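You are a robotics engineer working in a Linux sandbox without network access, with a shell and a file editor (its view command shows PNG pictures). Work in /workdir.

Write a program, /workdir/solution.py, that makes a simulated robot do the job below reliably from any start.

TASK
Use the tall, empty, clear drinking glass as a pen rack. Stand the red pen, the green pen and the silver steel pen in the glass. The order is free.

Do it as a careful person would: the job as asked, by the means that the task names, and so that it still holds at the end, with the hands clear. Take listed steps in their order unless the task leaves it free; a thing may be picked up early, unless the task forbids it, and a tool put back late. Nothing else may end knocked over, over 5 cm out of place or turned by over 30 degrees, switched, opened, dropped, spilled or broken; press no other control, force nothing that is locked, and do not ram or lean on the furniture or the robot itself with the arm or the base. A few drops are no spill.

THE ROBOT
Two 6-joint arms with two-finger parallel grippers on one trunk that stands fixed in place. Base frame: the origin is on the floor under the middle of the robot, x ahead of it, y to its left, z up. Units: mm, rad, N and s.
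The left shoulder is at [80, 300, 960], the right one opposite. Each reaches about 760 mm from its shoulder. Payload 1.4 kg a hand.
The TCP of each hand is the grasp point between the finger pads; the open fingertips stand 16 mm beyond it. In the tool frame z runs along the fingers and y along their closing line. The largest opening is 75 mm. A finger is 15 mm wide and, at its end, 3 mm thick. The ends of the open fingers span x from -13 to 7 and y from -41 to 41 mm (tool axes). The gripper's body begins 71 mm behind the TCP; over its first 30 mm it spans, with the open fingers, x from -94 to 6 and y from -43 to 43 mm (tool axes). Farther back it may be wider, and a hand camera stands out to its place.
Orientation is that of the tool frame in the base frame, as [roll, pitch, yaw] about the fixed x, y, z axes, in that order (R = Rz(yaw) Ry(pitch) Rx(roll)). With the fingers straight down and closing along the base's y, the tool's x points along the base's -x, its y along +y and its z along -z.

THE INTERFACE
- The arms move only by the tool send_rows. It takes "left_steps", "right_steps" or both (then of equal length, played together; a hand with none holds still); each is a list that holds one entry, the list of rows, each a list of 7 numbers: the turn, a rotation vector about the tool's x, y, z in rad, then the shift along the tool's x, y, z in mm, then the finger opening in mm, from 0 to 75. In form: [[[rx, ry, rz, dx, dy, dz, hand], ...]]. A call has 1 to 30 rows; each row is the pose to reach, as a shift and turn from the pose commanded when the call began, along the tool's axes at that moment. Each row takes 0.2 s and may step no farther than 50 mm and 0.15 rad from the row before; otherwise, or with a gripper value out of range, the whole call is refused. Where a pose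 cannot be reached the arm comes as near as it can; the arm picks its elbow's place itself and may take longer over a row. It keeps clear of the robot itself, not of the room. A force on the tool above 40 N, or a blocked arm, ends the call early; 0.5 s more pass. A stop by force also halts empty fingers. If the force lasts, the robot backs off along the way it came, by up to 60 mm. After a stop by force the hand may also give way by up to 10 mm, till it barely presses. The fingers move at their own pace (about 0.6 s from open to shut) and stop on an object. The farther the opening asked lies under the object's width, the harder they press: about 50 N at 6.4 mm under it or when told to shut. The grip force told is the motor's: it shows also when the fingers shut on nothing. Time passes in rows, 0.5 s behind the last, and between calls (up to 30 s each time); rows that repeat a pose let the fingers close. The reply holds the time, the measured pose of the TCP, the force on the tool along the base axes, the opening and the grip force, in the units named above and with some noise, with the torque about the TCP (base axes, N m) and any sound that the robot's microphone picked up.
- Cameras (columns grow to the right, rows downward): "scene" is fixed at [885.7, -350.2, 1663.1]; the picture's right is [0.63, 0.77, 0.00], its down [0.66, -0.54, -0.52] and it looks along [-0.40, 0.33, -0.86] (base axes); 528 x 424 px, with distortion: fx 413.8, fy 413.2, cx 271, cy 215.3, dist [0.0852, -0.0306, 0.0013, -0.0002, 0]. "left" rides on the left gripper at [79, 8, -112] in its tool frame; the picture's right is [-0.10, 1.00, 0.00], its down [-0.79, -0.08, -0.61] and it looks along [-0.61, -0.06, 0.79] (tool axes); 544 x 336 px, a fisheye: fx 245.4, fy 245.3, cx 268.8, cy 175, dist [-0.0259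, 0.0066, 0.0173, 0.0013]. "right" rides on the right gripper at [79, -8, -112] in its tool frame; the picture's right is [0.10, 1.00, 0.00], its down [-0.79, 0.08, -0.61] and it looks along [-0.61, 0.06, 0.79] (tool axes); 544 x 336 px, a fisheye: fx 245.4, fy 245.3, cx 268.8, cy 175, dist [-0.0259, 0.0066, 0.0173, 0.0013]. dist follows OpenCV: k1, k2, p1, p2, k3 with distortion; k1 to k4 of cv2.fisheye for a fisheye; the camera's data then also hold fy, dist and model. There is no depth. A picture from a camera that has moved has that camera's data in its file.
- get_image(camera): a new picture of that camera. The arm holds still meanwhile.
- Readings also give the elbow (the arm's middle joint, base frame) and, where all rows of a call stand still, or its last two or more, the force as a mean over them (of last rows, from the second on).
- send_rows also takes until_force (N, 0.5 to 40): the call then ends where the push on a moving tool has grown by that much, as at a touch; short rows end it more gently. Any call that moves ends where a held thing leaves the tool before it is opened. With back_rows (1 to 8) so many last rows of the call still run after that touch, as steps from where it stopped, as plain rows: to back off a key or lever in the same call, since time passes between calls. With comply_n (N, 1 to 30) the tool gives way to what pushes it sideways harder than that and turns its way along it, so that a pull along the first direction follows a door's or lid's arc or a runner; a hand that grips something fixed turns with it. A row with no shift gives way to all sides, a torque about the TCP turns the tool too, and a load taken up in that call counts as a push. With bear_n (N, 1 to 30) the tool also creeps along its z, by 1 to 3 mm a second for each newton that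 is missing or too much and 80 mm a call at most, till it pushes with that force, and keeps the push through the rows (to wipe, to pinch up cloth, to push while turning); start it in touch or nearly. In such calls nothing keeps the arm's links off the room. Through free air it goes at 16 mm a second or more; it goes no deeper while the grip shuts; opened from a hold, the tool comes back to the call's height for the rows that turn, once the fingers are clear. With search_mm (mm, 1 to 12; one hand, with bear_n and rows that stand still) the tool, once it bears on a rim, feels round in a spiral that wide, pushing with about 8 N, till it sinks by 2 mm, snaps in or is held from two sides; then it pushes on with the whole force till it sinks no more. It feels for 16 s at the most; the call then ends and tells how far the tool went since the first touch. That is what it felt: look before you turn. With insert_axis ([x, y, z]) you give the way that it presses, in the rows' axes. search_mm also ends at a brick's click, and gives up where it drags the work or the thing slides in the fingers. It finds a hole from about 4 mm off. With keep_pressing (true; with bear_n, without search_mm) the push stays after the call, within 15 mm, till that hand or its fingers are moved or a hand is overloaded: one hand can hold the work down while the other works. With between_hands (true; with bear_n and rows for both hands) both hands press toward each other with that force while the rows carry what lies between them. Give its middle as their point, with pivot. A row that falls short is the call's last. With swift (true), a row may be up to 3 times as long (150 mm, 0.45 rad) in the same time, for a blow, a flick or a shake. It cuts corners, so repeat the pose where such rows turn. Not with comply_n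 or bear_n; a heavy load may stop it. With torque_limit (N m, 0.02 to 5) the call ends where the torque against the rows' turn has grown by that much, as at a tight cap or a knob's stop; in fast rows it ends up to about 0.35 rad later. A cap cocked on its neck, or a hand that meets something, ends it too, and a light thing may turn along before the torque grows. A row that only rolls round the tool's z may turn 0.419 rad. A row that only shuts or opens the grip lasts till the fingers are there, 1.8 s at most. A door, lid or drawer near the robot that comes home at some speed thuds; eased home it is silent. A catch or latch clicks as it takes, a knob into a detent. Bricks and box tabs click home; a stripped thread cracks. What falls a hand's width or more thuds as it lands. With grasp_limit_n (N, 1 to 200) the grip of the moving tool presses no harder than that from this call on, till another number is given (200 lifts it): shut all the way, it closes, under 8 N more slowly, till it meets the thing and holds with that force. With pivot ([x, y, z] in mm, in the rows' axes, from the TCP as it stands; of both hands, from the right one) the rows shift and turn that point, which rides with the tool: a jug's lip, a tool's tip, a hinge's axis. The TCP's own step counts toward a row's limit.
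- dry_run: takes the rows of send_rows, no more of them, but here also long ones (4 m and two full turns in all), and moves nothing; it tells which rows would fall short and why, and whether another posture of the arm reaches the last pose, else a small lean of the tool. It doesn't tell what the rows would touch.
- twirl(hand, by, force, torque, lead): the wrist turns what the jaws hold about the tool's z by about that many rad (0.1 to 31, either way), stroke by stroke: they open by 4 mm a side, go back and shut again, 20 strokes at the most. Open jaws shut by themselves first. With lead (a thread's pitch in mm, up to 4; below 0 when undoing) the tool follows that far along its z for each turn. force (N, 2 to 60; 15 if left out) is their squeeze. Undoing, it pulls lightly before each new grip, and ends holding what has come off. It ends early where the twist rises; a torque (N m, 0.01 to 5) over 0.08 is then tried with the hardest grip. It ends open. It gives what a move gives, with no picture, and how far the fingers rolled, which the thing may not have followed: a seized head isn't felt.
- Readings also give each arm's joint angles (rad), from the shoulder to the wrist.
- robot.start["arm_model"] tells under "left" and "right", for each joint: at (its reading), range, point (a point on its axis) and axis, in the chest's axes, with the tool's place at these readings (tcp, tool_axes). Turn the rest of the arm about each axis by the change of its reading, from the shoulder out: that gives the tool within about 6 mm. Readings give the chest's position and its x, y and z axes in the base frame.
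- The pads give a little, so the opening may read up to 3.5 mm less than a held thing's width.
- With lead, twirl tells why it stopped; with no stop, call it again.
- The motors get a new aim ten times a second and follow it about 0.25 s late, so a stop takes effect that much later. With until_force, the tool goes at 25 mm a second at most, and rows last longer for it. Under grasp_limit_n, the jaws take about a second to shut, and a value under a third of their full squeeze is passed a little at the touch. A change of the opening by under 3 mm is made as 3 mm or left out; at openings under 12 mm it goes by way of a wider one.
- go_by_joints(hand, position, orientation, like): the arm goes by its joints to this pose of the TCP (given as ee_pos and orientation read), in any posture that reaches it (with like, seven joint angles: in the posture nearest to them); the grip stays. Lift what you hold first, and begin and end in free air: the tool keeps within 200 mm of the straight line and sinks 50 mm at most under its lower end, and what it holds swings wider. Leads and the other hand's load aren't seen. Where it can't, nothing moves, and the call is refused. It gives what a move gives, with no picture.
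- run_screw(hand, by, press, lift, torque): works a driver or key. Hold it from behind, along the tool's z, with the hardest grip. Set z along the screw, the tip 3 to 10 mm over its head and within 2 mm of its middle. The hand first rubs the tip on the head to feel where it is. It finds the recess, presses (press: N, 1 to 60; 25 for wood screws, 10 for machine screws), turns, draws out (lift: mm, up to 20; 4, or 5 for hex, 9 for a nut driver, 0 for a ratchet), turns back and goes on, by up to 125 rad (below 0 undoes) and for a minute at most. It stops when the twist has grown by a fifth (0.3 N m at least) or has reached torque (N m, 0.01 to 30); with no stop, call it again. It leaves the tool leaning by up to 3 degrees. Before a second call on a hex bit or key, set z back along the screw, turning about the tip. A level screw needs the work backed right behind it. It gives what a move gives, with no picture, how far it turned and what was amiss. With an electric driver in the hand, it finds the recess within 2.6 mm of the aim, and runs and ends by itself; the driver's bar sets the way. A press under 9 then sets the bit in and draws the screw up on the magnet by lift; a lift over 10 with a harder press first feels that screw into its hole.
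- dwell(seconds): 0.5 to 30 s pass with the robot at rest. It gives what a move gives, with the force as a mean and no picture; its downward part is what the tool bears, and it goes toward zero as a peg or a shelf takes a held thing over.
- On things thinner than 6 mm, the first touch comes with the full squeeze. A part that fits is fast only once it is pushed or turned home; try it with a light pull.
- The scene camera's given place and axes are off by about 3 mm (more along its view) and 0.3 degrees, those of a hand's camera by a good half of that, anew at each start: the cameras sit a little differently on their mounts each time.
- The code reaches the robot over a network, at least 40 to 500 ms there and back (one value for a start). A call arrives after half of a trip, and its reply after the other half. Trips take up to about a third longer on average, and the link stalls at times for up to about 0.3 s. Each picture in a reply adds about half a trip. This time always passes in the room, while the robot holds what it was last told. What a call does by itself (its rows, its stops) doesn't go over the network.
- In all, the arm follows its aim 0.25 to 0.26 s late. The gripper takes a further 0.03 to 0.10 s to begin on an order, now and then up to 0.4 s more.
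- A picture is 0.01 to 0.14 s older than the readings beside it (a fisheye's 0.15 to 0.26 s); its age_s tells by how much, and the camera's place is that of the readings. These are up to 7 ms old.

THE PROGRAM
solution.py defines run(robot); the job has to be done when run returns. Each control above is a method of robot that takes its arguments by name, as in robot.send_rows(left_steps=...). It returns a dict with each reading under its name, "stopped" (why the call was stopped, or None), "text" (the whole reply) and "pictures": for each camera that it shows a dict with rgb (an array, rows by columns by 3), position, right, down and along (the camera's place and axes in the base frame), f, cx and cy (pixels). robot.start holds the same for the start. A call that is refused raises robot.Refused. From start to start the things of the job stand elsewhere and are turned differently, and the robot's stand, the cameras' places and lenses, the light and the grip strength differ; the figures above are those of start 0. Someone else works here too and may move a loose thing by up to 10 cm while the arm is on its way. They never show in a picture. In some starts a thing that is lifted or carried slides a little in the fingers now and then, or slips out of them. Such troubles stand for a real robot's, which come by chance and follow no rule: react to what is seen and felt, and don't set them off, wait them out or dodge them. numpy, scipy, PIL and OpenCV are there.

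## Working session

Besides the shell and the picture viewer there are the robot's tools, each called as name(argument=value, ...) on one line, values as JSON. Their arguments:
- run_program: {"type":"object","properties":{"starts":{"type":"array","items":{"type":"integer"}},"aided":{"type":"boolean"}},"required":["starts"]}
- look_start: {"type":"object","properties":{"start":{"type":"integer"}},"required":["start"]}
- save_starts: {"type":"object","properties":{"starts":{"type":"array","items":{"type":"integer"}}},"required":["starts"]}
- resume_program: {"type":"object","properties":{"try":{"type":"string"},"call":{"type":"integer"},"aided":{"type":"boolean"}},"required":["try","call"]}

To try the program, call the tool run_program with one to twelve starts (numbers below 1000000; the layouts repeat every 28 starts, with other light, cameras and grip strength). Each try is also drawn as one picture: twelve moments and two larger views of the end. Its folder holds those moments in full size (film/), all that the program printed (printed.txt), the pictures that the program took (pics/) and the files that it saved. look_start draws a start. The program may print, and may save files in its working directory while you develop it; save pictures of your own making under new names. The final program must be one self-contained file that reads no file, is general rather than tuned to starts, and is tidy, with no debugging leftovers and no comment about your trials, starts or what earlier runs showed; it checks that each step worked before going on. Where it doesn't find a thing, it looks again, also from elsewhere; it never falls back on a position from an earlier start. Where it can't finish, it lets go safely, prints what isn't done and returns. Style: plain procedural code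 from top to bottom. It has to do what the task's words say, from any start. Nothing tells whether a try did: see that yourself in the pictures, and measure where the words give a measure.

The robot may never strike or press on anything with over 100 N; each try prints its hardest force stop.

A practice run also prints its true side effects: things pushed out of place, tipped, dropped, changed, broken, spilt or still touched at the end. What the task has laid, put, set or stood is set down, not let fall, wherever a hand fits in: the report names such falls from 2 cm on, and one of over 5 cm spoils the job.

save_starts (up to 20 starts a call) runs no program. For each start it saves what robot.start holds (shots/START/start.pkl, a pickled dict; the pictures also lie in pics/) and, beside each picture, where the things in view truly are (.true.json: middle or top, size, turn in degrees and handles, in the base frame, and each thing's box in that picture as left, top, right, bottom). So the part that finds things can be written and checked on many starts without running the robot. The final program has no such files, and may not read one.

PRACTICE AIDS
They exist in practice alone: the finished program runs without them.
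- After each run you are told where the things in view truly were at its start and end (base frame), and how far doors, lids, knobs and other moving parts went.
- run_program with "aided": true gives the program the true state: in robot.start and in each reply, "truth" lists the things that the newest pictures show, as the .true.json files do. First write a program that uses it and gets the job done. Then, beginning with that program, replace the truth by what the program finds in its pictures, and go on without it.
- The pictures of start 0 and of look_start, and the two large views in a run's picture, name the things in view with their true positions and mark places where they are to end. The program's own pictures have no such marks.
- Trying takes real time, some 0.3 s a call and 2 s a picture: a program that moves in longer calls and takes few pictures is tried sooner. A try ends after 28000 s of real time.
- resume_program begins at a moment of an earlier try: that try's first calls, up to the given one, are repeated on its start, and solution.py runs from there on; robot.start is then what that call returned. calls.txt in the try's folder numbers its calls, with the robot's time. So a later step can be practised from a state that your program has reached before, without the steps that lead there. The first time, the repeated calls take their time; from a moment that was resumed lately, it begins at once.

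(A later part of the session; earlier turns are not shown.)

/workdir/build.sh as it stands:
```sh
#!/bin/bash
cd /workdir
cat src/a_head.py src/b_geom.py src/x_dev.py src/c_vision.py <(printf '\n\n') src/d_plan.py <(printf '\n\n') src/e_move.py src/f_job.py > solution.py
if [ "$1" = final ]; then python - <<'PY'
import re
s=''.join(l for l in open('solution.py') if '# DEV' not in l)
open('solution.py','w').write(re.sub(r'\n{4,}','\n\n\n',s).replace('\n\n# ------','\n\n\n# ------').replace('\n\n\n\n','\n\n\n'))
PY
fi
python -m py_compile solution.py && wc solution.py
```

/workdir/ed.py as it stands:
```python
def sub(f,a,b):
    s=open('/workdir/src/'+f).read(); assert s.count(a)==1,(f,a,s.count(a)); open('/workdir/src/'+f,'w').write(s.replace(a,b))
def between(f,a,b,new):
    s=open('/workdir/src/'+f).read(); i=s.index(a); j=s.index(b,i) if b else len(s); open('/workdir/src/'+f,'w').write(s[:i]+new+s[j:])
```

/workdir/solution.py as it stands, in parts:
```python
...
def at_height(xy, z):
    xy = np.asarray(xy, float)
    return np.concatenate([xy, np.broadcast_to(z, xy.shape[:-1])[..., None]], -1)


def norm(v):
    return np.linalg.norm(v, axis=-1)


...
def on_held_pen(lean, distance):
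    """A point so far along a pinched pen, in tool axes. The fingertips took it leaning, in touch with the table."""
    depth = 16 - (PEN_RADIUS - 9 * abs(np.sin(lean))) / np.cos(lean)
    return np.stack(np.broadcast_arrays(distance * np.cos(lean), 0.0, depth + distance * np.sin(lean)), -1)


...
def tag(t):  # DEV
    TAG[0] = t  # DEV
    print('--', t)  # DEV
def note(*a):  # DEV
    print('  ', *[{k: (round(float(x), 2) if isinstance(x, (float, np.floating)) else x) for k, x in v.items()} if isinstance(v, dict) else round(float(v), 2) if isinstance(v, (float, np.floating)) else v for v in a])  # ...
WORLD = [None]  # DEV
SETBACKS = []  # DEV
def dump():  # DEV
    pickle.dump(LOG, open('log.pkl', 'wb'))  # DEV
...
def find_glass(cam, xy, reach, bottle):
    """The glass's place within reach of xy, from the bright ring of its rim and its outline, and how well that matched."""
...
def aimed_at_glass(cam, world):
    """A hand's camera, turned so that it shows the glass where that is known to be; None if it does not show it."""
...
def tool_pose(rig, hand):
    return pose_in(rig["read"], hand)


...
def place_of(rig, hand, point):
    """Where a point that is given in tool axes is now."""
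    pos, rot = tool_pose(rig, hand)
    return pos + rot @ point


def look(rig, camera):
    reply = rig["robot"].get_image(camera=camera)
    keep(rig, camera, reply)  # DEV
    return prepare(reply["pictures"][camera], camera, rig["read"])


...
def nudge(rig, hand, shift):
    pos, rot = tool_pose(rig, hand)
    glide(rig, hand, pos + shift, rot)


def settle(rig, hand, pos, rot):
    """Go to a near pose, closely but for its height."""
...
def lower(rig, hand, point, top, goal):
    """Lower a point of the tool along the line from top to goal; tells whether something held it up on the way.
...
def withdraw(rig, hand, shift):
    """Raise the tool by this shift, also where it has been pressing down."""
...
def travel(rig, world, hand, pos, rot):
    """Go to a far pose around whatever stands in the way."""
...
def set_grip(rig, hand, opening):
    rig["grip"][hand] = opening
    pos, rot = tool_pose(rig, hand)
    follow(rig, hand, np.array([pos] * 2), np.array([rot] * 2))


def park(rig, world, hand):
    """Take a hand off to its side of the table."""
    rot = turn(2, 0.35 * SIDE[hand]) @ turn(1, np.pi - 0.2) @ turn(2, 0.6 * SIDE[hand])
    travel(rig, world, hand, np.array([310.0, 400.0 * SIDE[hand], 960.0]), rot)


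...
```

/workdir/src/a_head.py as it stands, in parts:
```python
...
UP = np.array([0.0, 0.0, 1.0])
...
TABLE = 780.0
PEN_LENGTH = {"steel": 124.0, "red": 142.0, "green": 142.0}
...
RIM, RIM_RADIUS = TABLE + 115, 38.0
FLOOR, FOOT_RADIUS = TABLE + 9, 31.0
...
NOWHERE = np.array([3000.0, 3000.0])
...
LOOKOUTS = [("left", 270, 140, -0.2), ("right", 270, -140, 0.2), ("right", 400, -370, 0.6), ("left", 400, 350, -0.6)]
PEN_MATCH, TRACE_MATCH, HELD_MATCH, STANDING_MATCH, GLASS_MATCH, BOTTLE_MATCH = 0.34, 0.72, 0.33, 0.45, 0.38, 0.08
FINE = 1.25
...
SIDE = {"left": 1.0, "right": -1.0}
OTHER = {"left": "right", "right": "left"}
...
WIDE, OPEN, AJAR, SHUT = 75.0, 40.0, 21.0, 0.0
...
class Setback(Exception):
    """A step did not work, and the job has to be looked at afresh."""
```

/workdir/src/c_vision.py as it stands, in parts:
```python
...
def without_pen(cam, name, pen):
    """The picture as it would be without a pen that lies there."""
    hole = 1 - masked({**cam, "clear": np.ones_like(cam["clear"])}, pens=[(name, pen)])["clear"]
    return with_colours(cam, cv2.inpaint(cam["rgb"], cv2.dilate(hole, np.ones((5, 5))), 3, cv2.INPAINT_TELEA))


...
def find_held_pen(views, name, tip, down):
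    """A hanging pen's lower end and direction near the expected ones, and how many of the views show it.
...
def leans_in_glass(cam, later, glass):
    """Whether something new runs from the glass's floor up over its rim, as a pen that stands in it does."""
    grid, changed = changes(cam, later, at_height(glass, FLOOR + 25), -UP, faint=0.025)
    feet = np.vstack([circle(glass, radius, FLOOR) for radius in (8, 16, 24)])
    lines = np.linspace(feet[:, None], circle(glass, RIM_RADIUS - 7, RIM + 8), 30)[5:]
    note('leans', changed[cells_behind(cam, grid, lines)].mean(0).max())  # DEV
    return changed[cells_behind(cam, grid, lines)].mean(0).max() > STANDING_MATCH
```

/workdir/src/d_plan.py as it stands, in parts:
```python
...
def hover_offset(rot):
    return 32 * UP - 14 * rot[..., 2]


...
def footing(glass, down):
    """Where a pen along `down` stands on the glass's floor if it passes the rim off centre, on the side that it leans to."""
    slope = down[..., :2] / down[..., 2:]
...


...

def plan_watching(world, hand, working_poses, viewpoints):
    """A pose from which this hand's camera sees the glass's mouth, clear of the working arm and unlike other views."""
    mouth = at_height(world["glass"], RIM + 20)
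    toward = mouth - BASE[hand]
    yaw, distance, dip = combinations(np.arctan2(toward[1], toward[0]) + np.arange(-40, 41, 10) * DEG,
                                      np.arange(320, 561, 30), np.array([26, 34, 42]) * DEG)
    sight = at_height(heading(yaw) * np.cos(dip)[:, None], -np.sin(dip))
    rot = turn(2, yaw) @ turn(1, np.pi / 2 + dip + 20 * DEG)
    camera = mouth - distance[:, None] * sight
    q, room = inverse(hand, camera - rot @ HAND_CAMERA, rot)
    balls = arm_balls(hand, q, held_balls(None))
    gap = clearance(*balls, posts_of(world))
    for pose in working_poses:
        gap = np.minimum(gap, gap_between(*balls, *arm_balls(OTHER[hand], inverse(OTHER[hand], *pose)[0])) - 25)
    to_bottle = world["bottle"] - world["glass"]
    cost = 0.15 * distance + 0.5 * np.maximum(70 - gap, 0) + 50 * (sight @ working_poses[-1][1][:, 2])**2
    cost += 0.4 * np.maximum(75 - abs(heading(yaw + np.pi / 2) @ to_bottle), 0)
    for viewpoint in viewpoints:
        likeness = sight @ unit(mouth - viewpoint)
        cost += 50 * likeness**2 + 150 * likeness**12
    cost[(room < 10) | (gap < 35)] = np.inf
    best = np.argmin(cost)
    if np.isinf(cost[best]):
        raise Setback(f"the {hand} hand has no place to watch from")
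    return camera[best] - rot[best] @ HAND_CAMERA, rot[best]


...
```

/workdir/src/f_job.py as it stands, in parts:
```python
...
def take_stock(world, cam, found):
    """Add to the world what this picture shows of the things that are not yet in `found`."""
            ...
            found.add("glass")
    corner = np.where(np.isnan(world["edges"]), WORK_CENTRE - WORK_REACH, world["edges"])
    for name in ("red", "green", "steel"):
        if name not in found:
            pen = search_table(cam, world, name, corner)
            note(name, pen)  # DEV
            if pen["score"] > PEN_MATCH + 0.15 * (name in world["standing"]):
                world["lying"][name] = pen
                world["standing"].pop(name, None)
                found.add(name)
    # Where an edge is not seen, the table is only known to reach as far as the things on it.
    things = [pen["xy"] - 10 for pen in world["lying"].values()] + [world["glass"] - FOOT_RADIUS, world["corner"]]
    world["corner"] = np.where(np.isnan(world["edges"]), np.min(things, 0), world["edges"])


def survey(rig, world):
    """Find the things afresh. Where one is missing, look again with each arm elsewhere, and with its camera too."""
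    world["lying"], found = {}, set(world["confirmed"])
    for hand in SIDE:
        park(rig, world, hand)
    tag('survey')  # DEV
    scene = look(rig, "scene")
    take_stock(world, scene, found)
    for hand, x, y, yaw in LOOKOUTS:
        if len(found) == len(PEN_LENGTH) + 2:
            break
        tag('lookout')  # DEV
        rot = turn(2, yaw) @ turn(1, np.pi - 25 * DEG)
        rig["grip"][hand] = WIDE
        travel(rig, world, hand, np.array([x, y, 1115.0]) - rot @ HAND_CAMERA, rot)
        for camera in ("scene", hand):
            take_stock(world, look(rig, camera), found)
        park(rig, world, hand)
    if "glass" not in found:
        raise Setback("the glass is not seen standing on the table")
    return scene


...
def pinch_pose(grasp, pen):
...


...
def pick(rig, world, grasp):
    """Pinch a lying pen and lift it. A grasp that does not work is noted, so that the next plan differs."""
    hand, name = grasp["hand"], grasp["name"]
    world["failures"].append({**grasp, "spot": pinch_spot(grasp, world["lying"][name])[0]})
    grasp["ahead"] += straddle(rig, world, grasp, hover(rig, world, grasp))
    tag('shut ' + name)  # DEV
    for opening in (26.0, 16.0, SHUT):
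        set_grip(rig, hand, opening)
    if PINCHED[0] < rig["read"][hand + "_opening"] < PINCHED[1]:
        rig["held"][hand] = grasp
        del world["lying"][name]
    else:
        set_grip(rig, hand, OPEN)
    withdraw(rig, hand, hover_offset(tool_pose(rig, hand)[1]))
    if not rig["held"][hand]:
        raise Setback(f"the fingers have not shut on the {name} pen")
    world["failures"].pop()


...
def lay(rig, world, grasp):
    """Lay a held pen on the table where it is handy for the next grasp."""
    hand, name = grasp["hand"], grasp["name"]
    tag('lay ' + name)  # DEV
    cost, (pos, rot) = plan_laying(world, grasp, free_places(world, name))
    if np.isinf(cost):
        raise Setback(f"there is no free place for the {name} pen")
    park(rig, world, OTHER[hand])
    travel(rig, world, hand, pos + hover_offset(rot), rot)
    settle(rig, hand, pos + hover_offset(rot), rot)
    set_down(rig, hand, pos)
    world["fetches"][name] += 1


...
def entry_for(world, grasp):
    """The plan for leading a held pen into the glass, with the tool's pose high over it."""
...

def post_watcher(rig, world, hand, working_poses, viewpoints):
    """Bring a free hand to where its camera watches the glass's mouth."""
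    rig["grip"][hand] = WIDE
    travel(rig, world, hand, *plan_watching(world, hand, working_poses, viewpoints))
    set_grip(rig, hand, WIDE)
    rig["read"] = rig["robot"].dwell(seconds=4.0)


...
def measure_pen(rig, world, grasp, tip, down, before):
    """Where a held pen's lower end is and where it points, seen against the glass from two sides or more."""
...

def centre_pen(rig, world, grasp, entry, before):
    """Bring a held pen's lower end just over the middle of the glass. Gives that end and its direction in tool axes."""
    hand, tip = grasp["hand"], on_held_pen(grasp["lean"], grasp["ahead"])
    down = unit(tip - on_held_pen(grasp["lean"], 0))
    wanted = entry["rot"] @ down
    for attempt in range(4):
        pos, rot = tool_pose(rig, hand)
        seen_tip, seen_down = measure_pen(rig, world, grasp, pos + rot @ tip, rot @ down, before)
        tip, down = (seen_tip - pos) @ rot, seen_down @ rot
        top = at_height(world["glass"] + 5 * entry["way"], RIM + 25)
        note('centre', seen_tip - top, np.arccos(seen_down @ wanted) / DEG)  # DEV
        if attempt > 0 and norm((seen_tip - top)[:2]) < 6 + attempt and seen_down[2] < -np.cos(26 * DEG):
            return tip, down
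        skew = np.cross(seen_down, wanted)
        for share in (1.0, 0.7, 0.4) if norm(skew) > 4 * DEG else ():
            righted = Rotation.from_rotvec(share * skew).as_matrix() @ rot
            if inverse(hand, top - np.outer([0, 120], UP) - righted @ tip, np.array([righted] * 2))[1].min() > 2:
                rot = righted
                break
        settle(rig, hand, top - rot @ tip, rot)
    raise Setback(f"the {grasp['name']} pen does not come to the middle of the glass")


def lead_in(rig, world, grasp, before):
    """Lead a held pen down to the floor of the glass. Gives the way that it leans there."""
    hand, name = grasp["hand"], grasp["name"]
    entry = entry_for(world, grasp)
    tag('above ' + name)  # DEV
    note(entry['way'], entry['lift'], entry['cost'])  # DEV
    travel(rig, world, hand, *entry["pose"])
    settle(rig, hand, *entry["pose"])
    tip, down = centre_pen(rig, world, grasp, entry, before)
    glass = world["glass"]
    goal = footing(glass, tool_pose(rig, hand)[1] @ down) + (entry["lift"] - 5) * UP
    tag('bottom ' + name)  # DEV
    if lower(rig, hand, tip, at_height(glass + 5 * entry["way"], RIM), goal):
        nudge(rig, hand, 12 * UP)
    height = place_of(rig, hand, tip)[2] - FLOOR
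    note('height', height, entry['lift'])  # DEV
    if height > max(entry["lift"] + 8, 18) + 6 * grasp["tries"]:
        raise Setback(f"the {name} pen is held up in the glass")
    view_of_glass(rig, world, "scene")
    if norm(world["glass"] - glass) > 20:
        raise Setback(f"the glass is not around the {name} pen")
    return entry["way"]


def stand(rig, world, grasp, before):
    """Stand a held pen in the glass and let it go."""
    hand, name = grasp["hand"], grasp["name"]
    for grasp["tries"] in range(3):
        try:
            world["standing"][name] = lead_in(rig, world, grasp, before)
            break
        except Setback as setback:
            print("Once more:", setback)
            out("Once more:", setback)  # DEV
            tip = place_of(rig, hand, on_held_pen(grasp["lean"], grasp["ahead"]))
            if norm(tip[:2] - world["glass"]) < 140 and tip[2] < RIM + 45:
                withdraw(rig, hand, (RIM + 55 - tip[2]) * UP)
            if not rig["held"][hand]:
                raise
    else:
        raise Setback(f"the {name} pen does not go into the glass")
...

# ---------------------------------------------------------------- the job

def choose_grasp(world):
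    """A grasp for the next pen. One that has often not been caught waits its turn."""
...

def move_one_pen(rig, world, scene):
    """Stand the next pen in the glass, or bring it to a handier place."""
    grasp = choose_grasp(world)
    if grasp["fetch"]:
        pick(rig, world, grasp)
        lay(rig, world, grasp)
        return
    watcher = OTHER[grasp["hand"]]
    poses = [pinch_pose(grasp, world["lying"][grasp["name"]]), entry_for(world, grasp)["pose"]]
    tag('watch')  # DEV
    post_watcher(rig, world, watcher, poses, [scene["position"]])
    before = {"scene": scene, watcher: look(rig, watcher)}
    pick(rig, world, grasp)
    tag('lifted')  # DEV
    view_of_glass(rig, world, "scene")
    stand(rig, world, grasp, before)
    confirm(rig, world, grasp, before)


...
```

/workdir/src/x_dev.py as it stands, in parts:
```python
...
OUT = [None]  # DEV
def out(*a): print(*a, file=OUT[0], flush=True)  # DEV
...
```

```bash
cd /workdir && export OMP_NUM_THREADS=1 && python - <<'EOF'
from ed import *
sub('a_head.py','0.33, 0.45, 0.38','0.33, 0.6, 0.38')
between('f_job.py','def post_watcher','def centre_pen','''def check_glass(rig, world):
    """A new picture of the scene, in which the glass has to be where it was."""
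    cam = look(rig, "scene")
    (_, here), (place, best) = (find_glass(cam, world["glass"], reach, world["bottle"]) for reach in (6, 130))
    note('glass', here, place - world['glass'], best)  # DEV
    if best > max(GLASS_MATCH + 0.05, here + 0.1):
        world["glass"], moved = place, norm(place - world["glass"])
        if moved > 20:
            raise Setback("the glass has been moved")
    return cam


def post_watcher(rig, world, grasp):
    """Bring the free hand to where its camera shows the glass clearly. Gives its picture and one of the scene."""
    hand, name = OTHER[grasp["hand"]], grasp["name"]
    working_poses = [pinch_pose(grasp, world["lying"][name]), entry_for(world, grasp)["pose"]]
    tag('watch')  # DEV
    rig["grip"][hand] = WIDE
    for _ in range(3):
        travel(rig, world, hand, *plan_watching(world, hand, working_poses))
        set_grip(rig, hand, WIDE)
        rig["read"] = rig["robot"].dwell(seconds=4.0)
        cam, scene = look(rig, hand), check_glass(rig, world)
        aimed = aimed_at_glass(cam, world, margin=0.05)
        if aimed:
            return {"scene": without_pen(scene, name, world["lying"][name]), hand: aimed}
        world["viewpoints"].append(cam["position"])
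    raise Setback(f"the {hand} hand's camera does not show the glass")


def look_again(rig, world, before):
    """Each of the earlier pictures of the glass, paired with a new one from the same place."""
    return [(cam, check_glass(rig, world) if camera == "scene" else look(rig, camera)) for camera, cam in before.items()]


''')
sub('f_job.py','''        seen_tip, seen_down = measure_pen(rig, world, grasp, pos + rot @ tip, rot @ down, before)
''','''        views = look_again(rig, world, before)
        seen_tip, seen_down, sightings = find_held_pen(views, grasp["name"], pos + rot @ tip, rot @ down)
        if sightings < (2 if attempt == 0 and grasp["tries"] < 2 else 1):
            raise Setback(f"the {grasp['name']} pen is not seen clearly over the glass")
''')
between('f_job.py','def lead_in','# ---------------------------------------------------------------- the job','''def lead_in(rig, world, grasp, before):
    """Lead a held pen down to the floor of the glass. Gives the way that it leans there."""
    hand, name = grasp["hand"], grasp["name"]
    tag('lifted')  # DEV
    check_glass(rig, world)
    entry = entry_for(world, grasp)
    tag('above ' + name)  # DEV
    note(entry['way'], entry['lift'], entry['cost'])  # DEV
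    travel(rig, world, hand, *entry["pose"])
    settle(rig, hand, *entry["pose"])
    tip, down = centre_pen(rig, world, grasp, entry, before)
    goal = footing(world["glass"], tool_pose(rig, hand)[1] @ down) + (entry["lift"] - 5) * UP
    tag('bottom ' + name)  # DEV
    if lower(rig, hand, tip, at_height(world["glass"] + 5 * entry["way"], RIM), goal):
        nudge(rig, hand, 12 * UP)
    height = place_of(rig, hand, tip)[2] - FLOOR
    note('height', height, entry['lift'])  # DEV
    if height > max(entry["lift"] + 8, 18) + 5 * grasp["tries"]:
        raise Setback(f"the {name} pen is held up in the glass")
    check_glass(rig, world)
    return entry["way"]


def stand(rig, world, grasp, before):
    """Stand a held pen in the glass and let it go."""
    hand, name = grasp["hand"], grasp["name"]
    for grasp["tries"] in range(3):
        try:
            world["standing"][name] = lead_in(rig, world, grasp, before)
            break
        except Setback as setback:
            print("Once more:", setback)
            out("Once more:", setback)  # DEV
            tip = place_of(rig, hand, on_held_pen(grasp["lean"], grasp["ahead"]))
            if norm(tip[:2] - world["glass"]) < 140 and tip[2] < RIM + 45 and tool_pose(rig, hand)[0][2] > RIM - 20:
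                withdraw(rig, hand, (RIM + 55 - tip[2]) * UP)
            if not rig["held"][hand]:
                raise
    else:
        world["viewpoints"].append(before[OTHER[hand]]["position"])
        raise Setback(f"the {name} pen does not go into the glass")
    tag('release ' + name)  # DEV
    rig["held"][hand] = None
    set_grip(rig, hand, AJAR)
    withdraw(rig, hand, 65 * UP)


def confirm(rig, world, grasp, before):
    """Take the hand away and see whether the pen stands in the glass."""
    park(rig, world, grasp["hand"])
    tag('confirm ' + grasp['name'])  # DEV
    if any([leans_in_glass(*view, world["glass"]) for view in look_again(rig, world, before)]):
        world["confirmed"].add(grasp["name"])


''')
between('f_job.py','def move_one_pen',None,'''def move_one_pen(rig, world):
    """Stand the next pen in the glass, or bring it to a handier place."""
    grasp = choose_grasp(world)
    if grasp["fetch"]:
        pick(rig, world, grasp)
        lay(rig, world, grasp)
    else:
        before = post_watcher(rig, world, grasp)
        pick(rig, world, grasp)
        stand(rig, world, grasp, before)
        confirm(rig, world, grasp, before)


def clear_hands(rig, world):
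    """Raise a hand that is down at the table, lay down a pen that is still held, and take both hands aside."""
    rig["read"] = rig["robot"].dwell(seconds=1.0)
    for hand in SIDE:
        pos, rot = tool_pose(rig, hand)
        if pos[2] < TABLE + 40:
            withdraw(rig, hand, hover_offset(rot))
        if rig["held"][hand]:
            lay(rig, world, rig["held"][hand])
    for hand in SIDE:
        park(rig, world, hand)


def run(robot):
    rig = {"robot": robot, "read": robot.start, "grip": dict.fromkeys(SIDE, OPEN), "held": dict.fromkeys(SIDE)}
    world = {"glass": NOWHERE, "bottle": NOWHERE, "edges": np.full(2, np.nan), "corner": NOWHERE,
             "lying": {}, "standing": {}, "confirmed": set(), "fetches": dict.fromkeys(PEN_LENGTH, 0), "failures": [],
             "doubts": {name: [] for name in PEN_LENGTH}, "viewpoints": [robot.start["pictures"]["scene"]["position"]]}
    WORLD[0] = world; OUT[0] = open('dev.txt', 'w')  # DEV
    for rounds_left in reversed(range(24)):
        try:
            clear_hands(rig, world)
            survey(rig, world)
            if not world["lying"] or rounds_left < 3:
                break
            move_one_pen(rig, world)
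        except (Setback, robot.Refused) as setback:
            print("Starting afresh:", setback)
            SETBACKS.append(1); out("Starting afresh:", setback)  # DEV
            if len(SETBACKS) > 6: break  # DEV
        except Exception:  # DEV
            print(traceback.format_exc()); break  # DEV
    dump()  # DEV
    for name in PEN_LENGTH:
        if name in world["confirmed"] and name not in world["lying"]:
            print(f"The {name} pen stands in the glass.")
        else:
            print(f"Not done: the {name} pen is not seen standing in the glass.")
''')
between('f_job.py','def survey','    for hand, x, y, yaw in LOOKOUTS','''def survey(rig, world):
    """Find the things afresh. Where one is missing, look again with each arm elsewhere, and with its camera too."""
    world["lying"], found = {}, set()
    tag('survey')  # DEV
    take_stock(world, look(rig, "scene"), found)
    found |= world["confirmed"]
''')
sub('f_job.py','''        raise Setback("the glass is not seen standing on the table")
    return scene
''','''        raise Setback("the glass is not seen standing on the table")
''')
sub('f_job.py','''                world["standing"].pop(name, None)
''','')
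sub('f_job.py','''        rig["held"][hand] = grasp
        del world["lying"][name]
''','''        rig["held"][hand] = {**grasp, "origin": tool_pose(rig, hand)} if False else grasp
        grasp["origin"] = tool_pose(rig, hand)
        del world["lying"][name]
        world["standing"].pop(name, None)
        world["confirmed"].discard(name)
''')
sub('f_job.py','{**grasp, "origin": tool_pose(rig, hand)} if False else grasp','grasp')
sub('f_job.py','''    """Lay a held pen on the table where it is handy for the next grasp."""''','''    """Lay a held pen on the table where it is handy for the next grasp, or else back where it was."""''')
sub('f_job.py','''        raise Setback(f"there is no free place for the {name} pen")
''','''        pos, rot = grasp["origin"]
''')
sub('d_plan.py','def plan_watching(world, hand, working_poses, viewpoints):','def plan_watching(world, hand, working_poses):')
sub('d_plan.py','for viewpoint in viewpoints:','for viewpoint in world["viewpoints"]:')
EOF
./build.sh && sed -n '/^def free_places/,/^def plan_fetching/p' solution.py | head -5; python -c "import pyflakes" 2>&1 | head -1; cat tmp/ctx.py
```

```text
 1293  8560 64480 solution.py
def free_places(world, name):
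    """Places (xy, yaw) on the near part of the table where a pen may be laid, and the cost of going on from each."""
    x, y, yaw = combinations(world["corner"][0] + np.arange(35, 170, 22), np.arange(-300, 380, 25), np.arange(0, 180, 15) * DEG)
    xy = np.c_[x, y]
    body = xy[:, None] + heading(yaw)[:, None] * np.linspace(-0.5, 0.5, 9)[:, None] * PEN_LENGTH[name]
Traceback (most recent call last):
import sys,glob,re
# usage: ctx.py RUN_START pattern before [all]
a=sys.argv[1].split('_'); run=glob.glob(f'runs/{int(a[0]):03d}_start{a[1]}')[0]
import os
f=run+'/dev.txt' if os.path.exists(run+'/dev.txt') else run+'/printed.txt'
L=open(f).read().split('\n')
if len(sys.argv)<5: L=[l for l in L if not re.match(r'       [lr] t',l)]
i=[k for k,l in enumerate(L) if re.search(sys.argv[2],l)][0]
n=[int(v) for v in sys.argv[3].split(',')]+[0]
print('=====',run)
for l in L[max(0,i-n[0]):i+1+n[1]]: print(re.sub(r"array|'|(?<=\d)\.(?=[ ,\]])|  +(?=\S)",lambda m:' ' if m.group().startswith('  ') else '',l)[:190])
```

run_program(starts=[140,141,142,143,144,145,146,147,148,149,150,151], aided=true)

```text
start 140: the program ran to its end; ended at 443 s after 348 calls; force stops 0; side effects: none; picture: runs/013_start140/film.png
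truly, at the start (base frame, mm): pen middle [527.0, 192.0, 785.0], turned -155.0 degrees; drinking glass middle [778.0, -168.0, 838.0], turned -108.0 degrees; pen middle [643.0, -191.0, 785.0], turned 86.0 degrees; steel pen middle [537.0, 32.0, 785.0], turned 17.0 degrees; foil pouch middle [780.0, 280.0, 782.0], turned -95.0 degrees; water bottle middle [770.0, 150.0, 886.0], turned -90.0 degrees; foil pouch middle [780.0, 390.0, 782.0], turned -86.0 degrees; lid middle [770.0, 150.0, 990.0], turned -90.0 degrees; sponge middle [775.0, 515.0, 796.0]
truly, at the end (base frame, mm): pen middle [753.0, -166.0, 859.0], turned -8.0 degrees; drinking glass middle [776.0, -167.0, 838.0], turned -110.0 degrees; pen middle [761.0, -157.0, 857.0], turned -18.0 degrees; steel pen middle [759.0, -177.0, 850.0], turned -165.0 degrees
truly, parts that move: sealer arm turns from 0 (shut) to 24 (open) degrees: -0 at the start, -0 to -0 on the way, -0 at the end; top bench pedestal drawer slides from 0 (shut) to 455 (open) mm: 0 at the start, 0 to 0 on the way, 0 at the end
Starting afresh: the steel pen is not seen between the fingers
Once more: the steel pen is held up in the glass
Once more: the steel pen is held up in the glass
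Once more: the pen has slipped out of the right hand
Starting afresh: the pen has slipped out of the right hand
The steel pen stands in the glass.
The red pen stands in the glass.
The green pen stands in the glass.

start 141: the program ran to its end; ended at 360 s after 284 calls; force stops 0; side effects: none; picture: runs/013_start141/film.png
truly, at the start (base frame, mm): pen middle [491.0, 247.0, 785.0], turned -158.0 degrees; drinking glass middle [702.0, 122.0, 838.0], turned 25.0 degrees; pen middle [581.0, -13.0, 785.0], turned -162.0 degrees; steel pen middle [467.0, 145.0, 785.0], turned -57.0 degrees; water bottle middle [720.0, 250.0, 886.0], turned -90.0 degrees; lid middle [720.0, 250.0, 990.0], turned -90.0 degrees; foil pouch middle [730.0, 380.0, 782.0], turned -95.0 degrees; foil pouch middle [730.0, 490.0, 782.0], turned -86.0 degrees
truly, at the end (base frame, mm): pen middle [690.0, 140.0, 858.0], turned 133.0 degrees; drinking glass middle [703.0, 122.0, 838.0], turned 26.0 degrees; pen middle [704.0, 103.0, 857.0], turned 67.0 degrees; steel pen middle [699.0, 129.0, 845.0], turned 87.0 degrees; lid middle [720.0, 250.0, 990.0], turned -90.0 degrees; water bottle middle [720.0, 250.0, 886.0], turned -90.0 degrees
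truly, parts that move: sealer arm turns from 0 (shut) to 24 (open) degrees: -0 at the start, -0 to -0 on the way, -0 at the end; top bench pedestal drawer slides from 0 (shut) to 455 (open) mm: 0 at the start, 0 to 0 on the way, 0 at the end
Starting afresh: the red pen is not seen between the fingers
Once more: the red pen is held up in the glass
The steel pen stands in the glass.
The red pen stands in the glass.
The green pen stands in the glass.

start 142: the program ran to its end; ended at 263 s after 194 calls; force stops 0; side effects: none; picture: runs/013_start142/film.png
truly, at the start (base frame, mm): pen middle [367.0, 69.0, 785.0], turned 93.0 degrees; drinking glass middle [591.0, 42.0, 838.0], turned 91.0 degrees; pen middle [574.0, -183.0, 785.0], turned 67.0 degrees; steel pen middle [416.0, -130.0, 785.0], turned 82.0 degrees; water bottle middle [670.0, 200.0, 886.0], turned -90.0 degrees; foil pouch middle [680.0, 330.0, 782.0], turned -95.0 degrees; lid middle [670.0, 200.0, 990.0], turned -90.0 degrees; foil pouch middle [680.0, 440.0, 782.0], turned -86.0 degrees; sponge middle [675.0, 565.0, 796.0]
truly, at the end (base frame, mm): pen middle [584.0, 21.0, 857.0], turned -142.0 degrees; drinking glass middle [593.0, 41.0, 838.0], turned 91.0 degrees; pen middle [580.0, 37.0, 855.0], turned 31.0 degrees; steel pen middle [589.0, 49.0, 845.0], turned 157.0 degrees; lid middle [670.0, 200.0, 990.0], turned -90.0 degrees; foil pouch middle [680.0, 440.0, 782.0], turned -86.0 degrees; foil pouch middle [680.0, 330.0, 782.0], turned -95.0 degrees; water bottle middle [670.0, 200.0, 886.0], turned -90.0 degrees; sponge middle [675.0, 565.0, 796.0]
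truly, parts that move: sealer arm turns from 0 (shut) to 24 (open) degrees: -0 at the start, -0 to -0 on the way, -0 at the end
Starting afresh: the red pen lies too far from where it was seen
The steel pen stands in the glass.
The red pen stands in the glass.
The green pen stands in the glass.

start 143: the program ran to its end; ended at 285 s after 225 calls; force stops 0; side effects: none; picture: runs/013_start143/film.png
truly, at the start (base frame, mm): pen middle [642.0, 87.0, 785.0], turned 178.0 degrees; drinking glass middle [605.0, -7.0, 838.0], turned 37.0 degrees; pen middle [551.0, -197.0, 785.0], turned 83.0 degrees; steel pen middle [432.0, -39.0, 785.0], turned 65.0 degrees; water bottle middle [720.0, 200.0, 886.0], turned -90.0 degrees; foil pouch middle [730.0, 330.0, 782.0], turned -95.0 degrees; lid middle [720.0, 200.0, 990.0], turned -90.0 degrees; foil pouch middle [730.0, 440.0, 782.0], turned -86.0 degrees; sponge middle [725.0, 565.0, 796.0]
truly, at the end (base frame, mm): pen middle [611.0, 13.0, 858.0], turned 85.0 degrees; drinking glass middle [605.0, -7.0, 838.0], turned 37.0 degrees; pen middle [585.0, -9.0, 858.0], turned 15.0 degrees; steel pen middle [620.0, -21.0, 851.0], turned -47.0 degrees
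truly, parts that move: sealer arm turns from 0 (shut) to 24 (open) degrees: -0 at the start, -0 to -0 on the way, -0 at the end
Starting afresh: the red pen is not under the hand
The steel pen stands in the glass.
The red pen stands in the glass.
The green pen stands in the glass.

start 144: the program ran to its end; ended at 514 s after 364 calls; force stops 0; side effects: none; picture: runs/013_start144/film.png
truly, at the start (base frame, mm): pen middle [581.0, 303.0, 785.0], turned 141.0 degrees; drinking glass middle [773.0, 58.0, 838.0], turned -38.0 degrees; pen middle [660.0, -191.0, 785.0], turned 143.0 degrees; steel pen middle [536.0, -14.0, 785.0], turned 144.0 degrees
truly, at the end (base frame, mm): pen middle [764.0, 74.0, 857.0], turned -16.0 degrees; drinking glass middle [773.0, 56.0, 838.0], turned -39.0 degrees; pen middle [767.0, 50.0, 852.0], turned -7.0 degrees; steel pen middle [767.0, 61.0, 845.0], turned 179.0 degrees
truly, parts that move: sealer arm turns from 0 (shut) to 24 (open) degrees: -0 at the start, -0 to -0 on the way, -0 at the end; top bench pedestal drawer slides from 0 (shut) to 455 (open) mm: 0 at the start, 0 to 0 on the way, 0 at the end
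Starting afresh: the steel pen is not under the hand
Once more: the steel pen is held up in the glass
Starting afresh: the pen has slipped out of the left hand
The steel pen stands in the glass.
The red pen stands in the glass.
The green pen stands in the glass.

start 145: the program ran to its end; ended at 287 s after 226 calls; force stops 0; side effects: none; picture: runs/013_start145/film.png
truly, at the start (base frame, mm): pen middle [469.0, 255.0, 785.0], turned 54.0 degrees; drinking glass middle [699.0, -48.0, 838.0], turned 155.0 degrees; pen middle [672.0, -205.0, 785.0], turned -14.0 degrees; steel pen middle [476.0, -116.0, 785.0], turned 110.0 degrees; water bottle middle [720.0, 200.0, 886.0], turned -90.0 degrees; foil pouch middle [730.0, 330.0, 782.0], turned -95.0 degrees; lid middle [720.0, 200.0, 990.0], turned -90.0 degrees; foil pouch middle [730.0, 440.0, 782.0], turned -86.0 degrees; sponge middle [725.0, 565.0, 796.0]
truly, at the end (base frame, mm): pen middle [694.0, -67.0, 857.0], turned -108.0 degrees; drinking glass middle [697.0, -47.0, 838.0], turned 154.0 degrees; pen middle [693.0, -52.0, 852.0], turned 11.0 degrees; steel pen middle [694.0, -38.0, 845.0], turned 66.0 degrees
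truly, parts that move: sealer arm turns from 0 (shut) to 24 (open) degrees: -0 at the start, -0 to -0 on the way, -0 at the end
The steel pen stands in the glass.
The red pen stands in the glass.
The green pen stands in the glass.

start 146: the program ran to its end; ended at 338 s after 249 calls; force stops 0; side effects: none; picture: runs/013_start146/film.png
truly, at the start (base frame, mm): pen middle [538.0, -19.0, 785.0], turned 117.0 degrees; drinking glass middle [672.0, -82.0, 838.0], turned -166.0 degrees; pen middle [566.0, -199.0, 785.0], turned -178.0 degrees; steel pen middle [389.0, -63.0, 785.0], turned 114.0 degrees; foil pouch middle [680.0, 280.0, 782.0], turned -95.0 degrees; water bottle middle [670.0, 150.0, 886.0], turned -90.0 degrees; foil pouch middle [680.0, 390.0, 782.0], turned -86.0 degrees; lid middle [670.0, 150.0, 990.0], turned -90.0 degrees; sponge middle [675.0, 515.0, 796.0]; beaker middle [820.0, 430.0, 841.0], turned -90.0 degrees; top bench pedestal drawer middle [573.0, 450.0, 503.0], slid to 0.0 (shut 0.0, open 455.0)
truly, at the end (base frame, mm): pen middle [667.0, -101.0, 857.0], turned 40.0 degrees; drinking glass middle [672.0, -83.0, 838.0], turned -167.0 degrees; pen middle [650.0, -79.0, 859.0], turned 175.0 degrees; steel pen middle [676.0, -87.0, 844.0], turned -159.0 degrees; foil pouch middle [680.0, 390.0, 782.0], turned -86.0 degrees; sponge middle [675.0, 515.0, 796.0]; foil pouch middle [680.0, 280.0, 782.0], turned -95.0 degrees; lid middle [670.0, 150.0, 990.0], turned -90.0 degrees; water bottle middle [670.0, 150.0, 886.0], turned -90.0 degrees
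truly, parts that move: top bench pedestal drawer slides from 0 (shut) to 455 (open) mm: 0 at the start, 0 to 0 on the way, 0 at the end; sealer arm turns from 0 (shut) to 24 (open) degrees: -0 at the start, -0 to -0 on the way, -0 at the end
The steel pen stands in the glass.
The red pen stands in the glass.
The green pen stands in the glass.

start 147: the program ran to its end; ended at 293 s after 223 calls; force stops 0; side effects: none; picture: runs/013_start147/film.png
truly, at the start (base frame, mm): pen middle [535.0, 284.0, 785.0], turned -63.0 degrees; drinking glass middle [691.0, -23.0, 838.0], turned 116.0 degrees; pen middle [627.0, -160.0, 785.0], turned -81.0 degrees; steel pen middle [448.0, 138.0, 785.0], turned 37.0 degrees; water bottle middle [720.0, 200.0, 886.0], turned -90.0 degrees; foil pouch middle [730.0, 330.0, 782.0], turned -95.0 degrees; lid middle [720.0, 200.0, 990.0], turned -90.0 degrees; foil pouch middle [730.0, 440.0, 782.0], turned -86.0 degrees; sponge middle [725.0, 565.0, 796.0]
truly, at the end (base frame, mm): pen middle [684.0, -2.0, 858.0], turned -53.0 degrees; drinking glass middle [691.0, -22.0, 838.0], turned 117.0 degrees; pen middle [672.0, -23.0, 858.0], turned 0.0 degrees; steel pen middle [693.0, -26.0, 844.0], turned 52.0 degrees
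truly, parts that move: sealer arm turns from 0 (shut) to 24 (open) degrees: -0 at the start, -0 to -0 on the way, -0 at the end
The steel pen stands in the glass.
The red pen stands in the glass.
The green pen stands in the glass.

start 148: the program ran to its end; ended at 462 s after 318 calls; force stops 0; side effects: none; picture: runs/013_start148/film.png
truly, at the start (base frame, mm): pen middle [602.0, 234.0, 785.0], turned 167.0 degrees; drinking glass middle [754.0, -45.0, 838.0], turned -111.0 degrees; pen middle [701.0, -202.0, 785.0], turned 137.0 degrees; steel pen middle [548.0, -119.0, 785.0], turned 62.0 degrees; water bottle middle [770.0, 200.0, 886.0], turned -90.0 degrees; foil pouch middle [780.0, 330.0, 782.0], turned -95.0 degrees; lid middle [770.0, 200.0, 990.0], turned -90.0 degrees; foil pouch middle [780.0, 440.0, 782.0], turned -86.0 degrees
truly, at the end (base frame, mm): pen middle [749.0, -38.0, 852.0], turned 4.0 degrees; drinking glass middle [754.0, -45.0, 838.0], turned -111.0 degrees; pen middle [737.0, -48.0, 855.0], turned -153.0 degrees; steel pen middle [745.0, -60.0, 849.0], turned 81.0 degrees
truly, parts that move: sealer arm turns from 0 (shut) to 24 (open) degrees: -0 at the start, -0 to -0 on the way, -0 at the end
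Starting afresh: the steel pen is not under the hand
Starting afresh: the pen has slipped out of the right hand
The steel pen stands in the glass.
The red pen stands in the glass.
The green pen stands in the glass.

start 149: the program ran to its end; ended at 385 s after 289 calls; force stops 0; side effects: none; picture: runs/013_start149/film.png
truly, at the start (base frame, mm): pen middle [545.0, 156.0, 785.0], turned -149.0 degrees; drinking glass middle [634.0, -33.0, 838.0], turned -16.0 degrees; pen middle [586.0, -185.0, 785.0], turned -149.0 degrees; steel pen middle [504.0, -86.0, 785.0], turned 36.0 degrees; foil pouch middle [730.0, 280.0, 782.0], turned -95.0 degrees; water bottle middle [720.0, 150.0, 886.0], turned -90.0 degrees; foil pouch middle [730.0, 390.0, 782.0], turned -86.0 degrees; lid middle [720.0, 150.0, 990.0], turned -90.0 degrees; sponge middle [725.0, 515.0, 796.0]
truly, at the end (base frame, mm): pen middle [633.0, -52.0, 858.0], turned -94.0 degrees; drinking glass middle [633.0, -33.0, 838.0], turned -17.0 degrees; pen middle [614.0, -22.0, 858.0], turned 163.0 degrees; steel pen middle [629.0, -13.0, 849.0], turned 133.0 degrees
truly, parts that move: sealer arm turns from 0 (shut) to 24 (open) degrees: -0 at the start, -0 to -0 on the way, -0 at the end; top bench pedestal drawer slides from 0 (shut) to 455 (open) mm: 0 at the start, 0 to 0 on the way, 0 at the end
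Starting afresh: the steel pen lies too far from where it was seen
The steel pen stands in the glass.
The red pen stands in the glass.
The green pen stands in the glass.

start 150: the program ran to its end; ended at 311 s after 216 calls; force stops 0; side effects: none; picture: runs/013_start150/film.png
truly, at the start (base frame, mm): pen middle [582.0, 175.0, 785.0], turned 75.0 degrees; drinking glass middle [667.0, 16.0, 838.0], turned 95.0 degrees; pen middle [529.0, -82.0, 785.0], turned 172.0 degrees; steel pen middle [449.0, 53.0, 785.0], turned -69.0 degrees; water bottle middle [720.0, 200.0, 886.0], turned -90.0 degrees; foil pouch middle [730.0, 330.0, 782.0], turned -95.0 degrees; lid middle [720.0, 200.0, 990.0], turned -90.0 degrees; foil pouch middle [730.0, 440.0, 782.0], turned -86.0 degrees; sponge middle [725.0, 565.0, 796.0]
truly, at the end (base frame, mm): pen middle [664.0, 3.0, 856.0], turned 72.0 degrees; drinking glass middle [665.0, 19.0, 838.0], turned 99.0 degrees; pen middle [648.0, 27.0, 858.0], turned 178.0 degrees; steel pen middle [678.0, 37.0, 851.0], turned 81.0 degrees
truly, parts that move: sealer arm turns from 0 (shut) to 24 (open) degrees: -0 at the start, -0 to -0 on the way, -0 at the end
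Starting afresh: the steel pen is not under the hand
The steel pen stands in the glass.
The red pen stands in the glass.
The green pen stands in the glass.

start 151: the program ran to its end; ended at 230 s after 186 calls; force stops 0; side effects: none; picture: runs/013_start151/film.png
truly, at the start (base frame, mm): pen middle [568.0, 242.0, 785.0], turned 52.0 degrees; drinking glass middle [654.0, 79.0, 838.0], turned -53.0 degrees; pen middle [562.0, -151.0, 785.0], turned -104.0 degrees; steel pen middle [448.0, -24.0, 785.0], turned 152.0 degrees; water bottle middle [720.0, 200.0, 886.0], turned -90.0 degrees; foil pouch middle [730.0, 330.0, 782.0], turned -95.0 degrees; lid middle [720.0, 200.0, 990.0], turned -90.0 degrees; foil pouch middle [730.0, 440.0, 782.0], turned -86.0 degrees; sponge middle [725.0, 565.0, 796.0]
truly, at the end (base frame, mm): pen middle [659.0, 59.0, 857.0], turned 99.0 degrees; drinking glass middle [654.0, 79.0, 838.0], turned -53.0 degrees; pen middle [632.0, 79.0, 858.0], turned -174.0 degrees; steel pen middle [668.0, 95.0, 851.0], turned 43.0 degrees
truly, parts that move: sealer arm turns from 0 (shut) to 24 (open) degrees: -0 at the start, -0 to -0 on the way, -0 at the end; top bench pedestal drawer slides from 0 (shut) to 455 (open) mm: 0 at the start, 0 to 0 on the way, 0 at the end
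Once more: the steel pen is held up in the glass
The steel pen stands in the glass.
The red pen stands in the glass.
The green pen stands in the glass.
```

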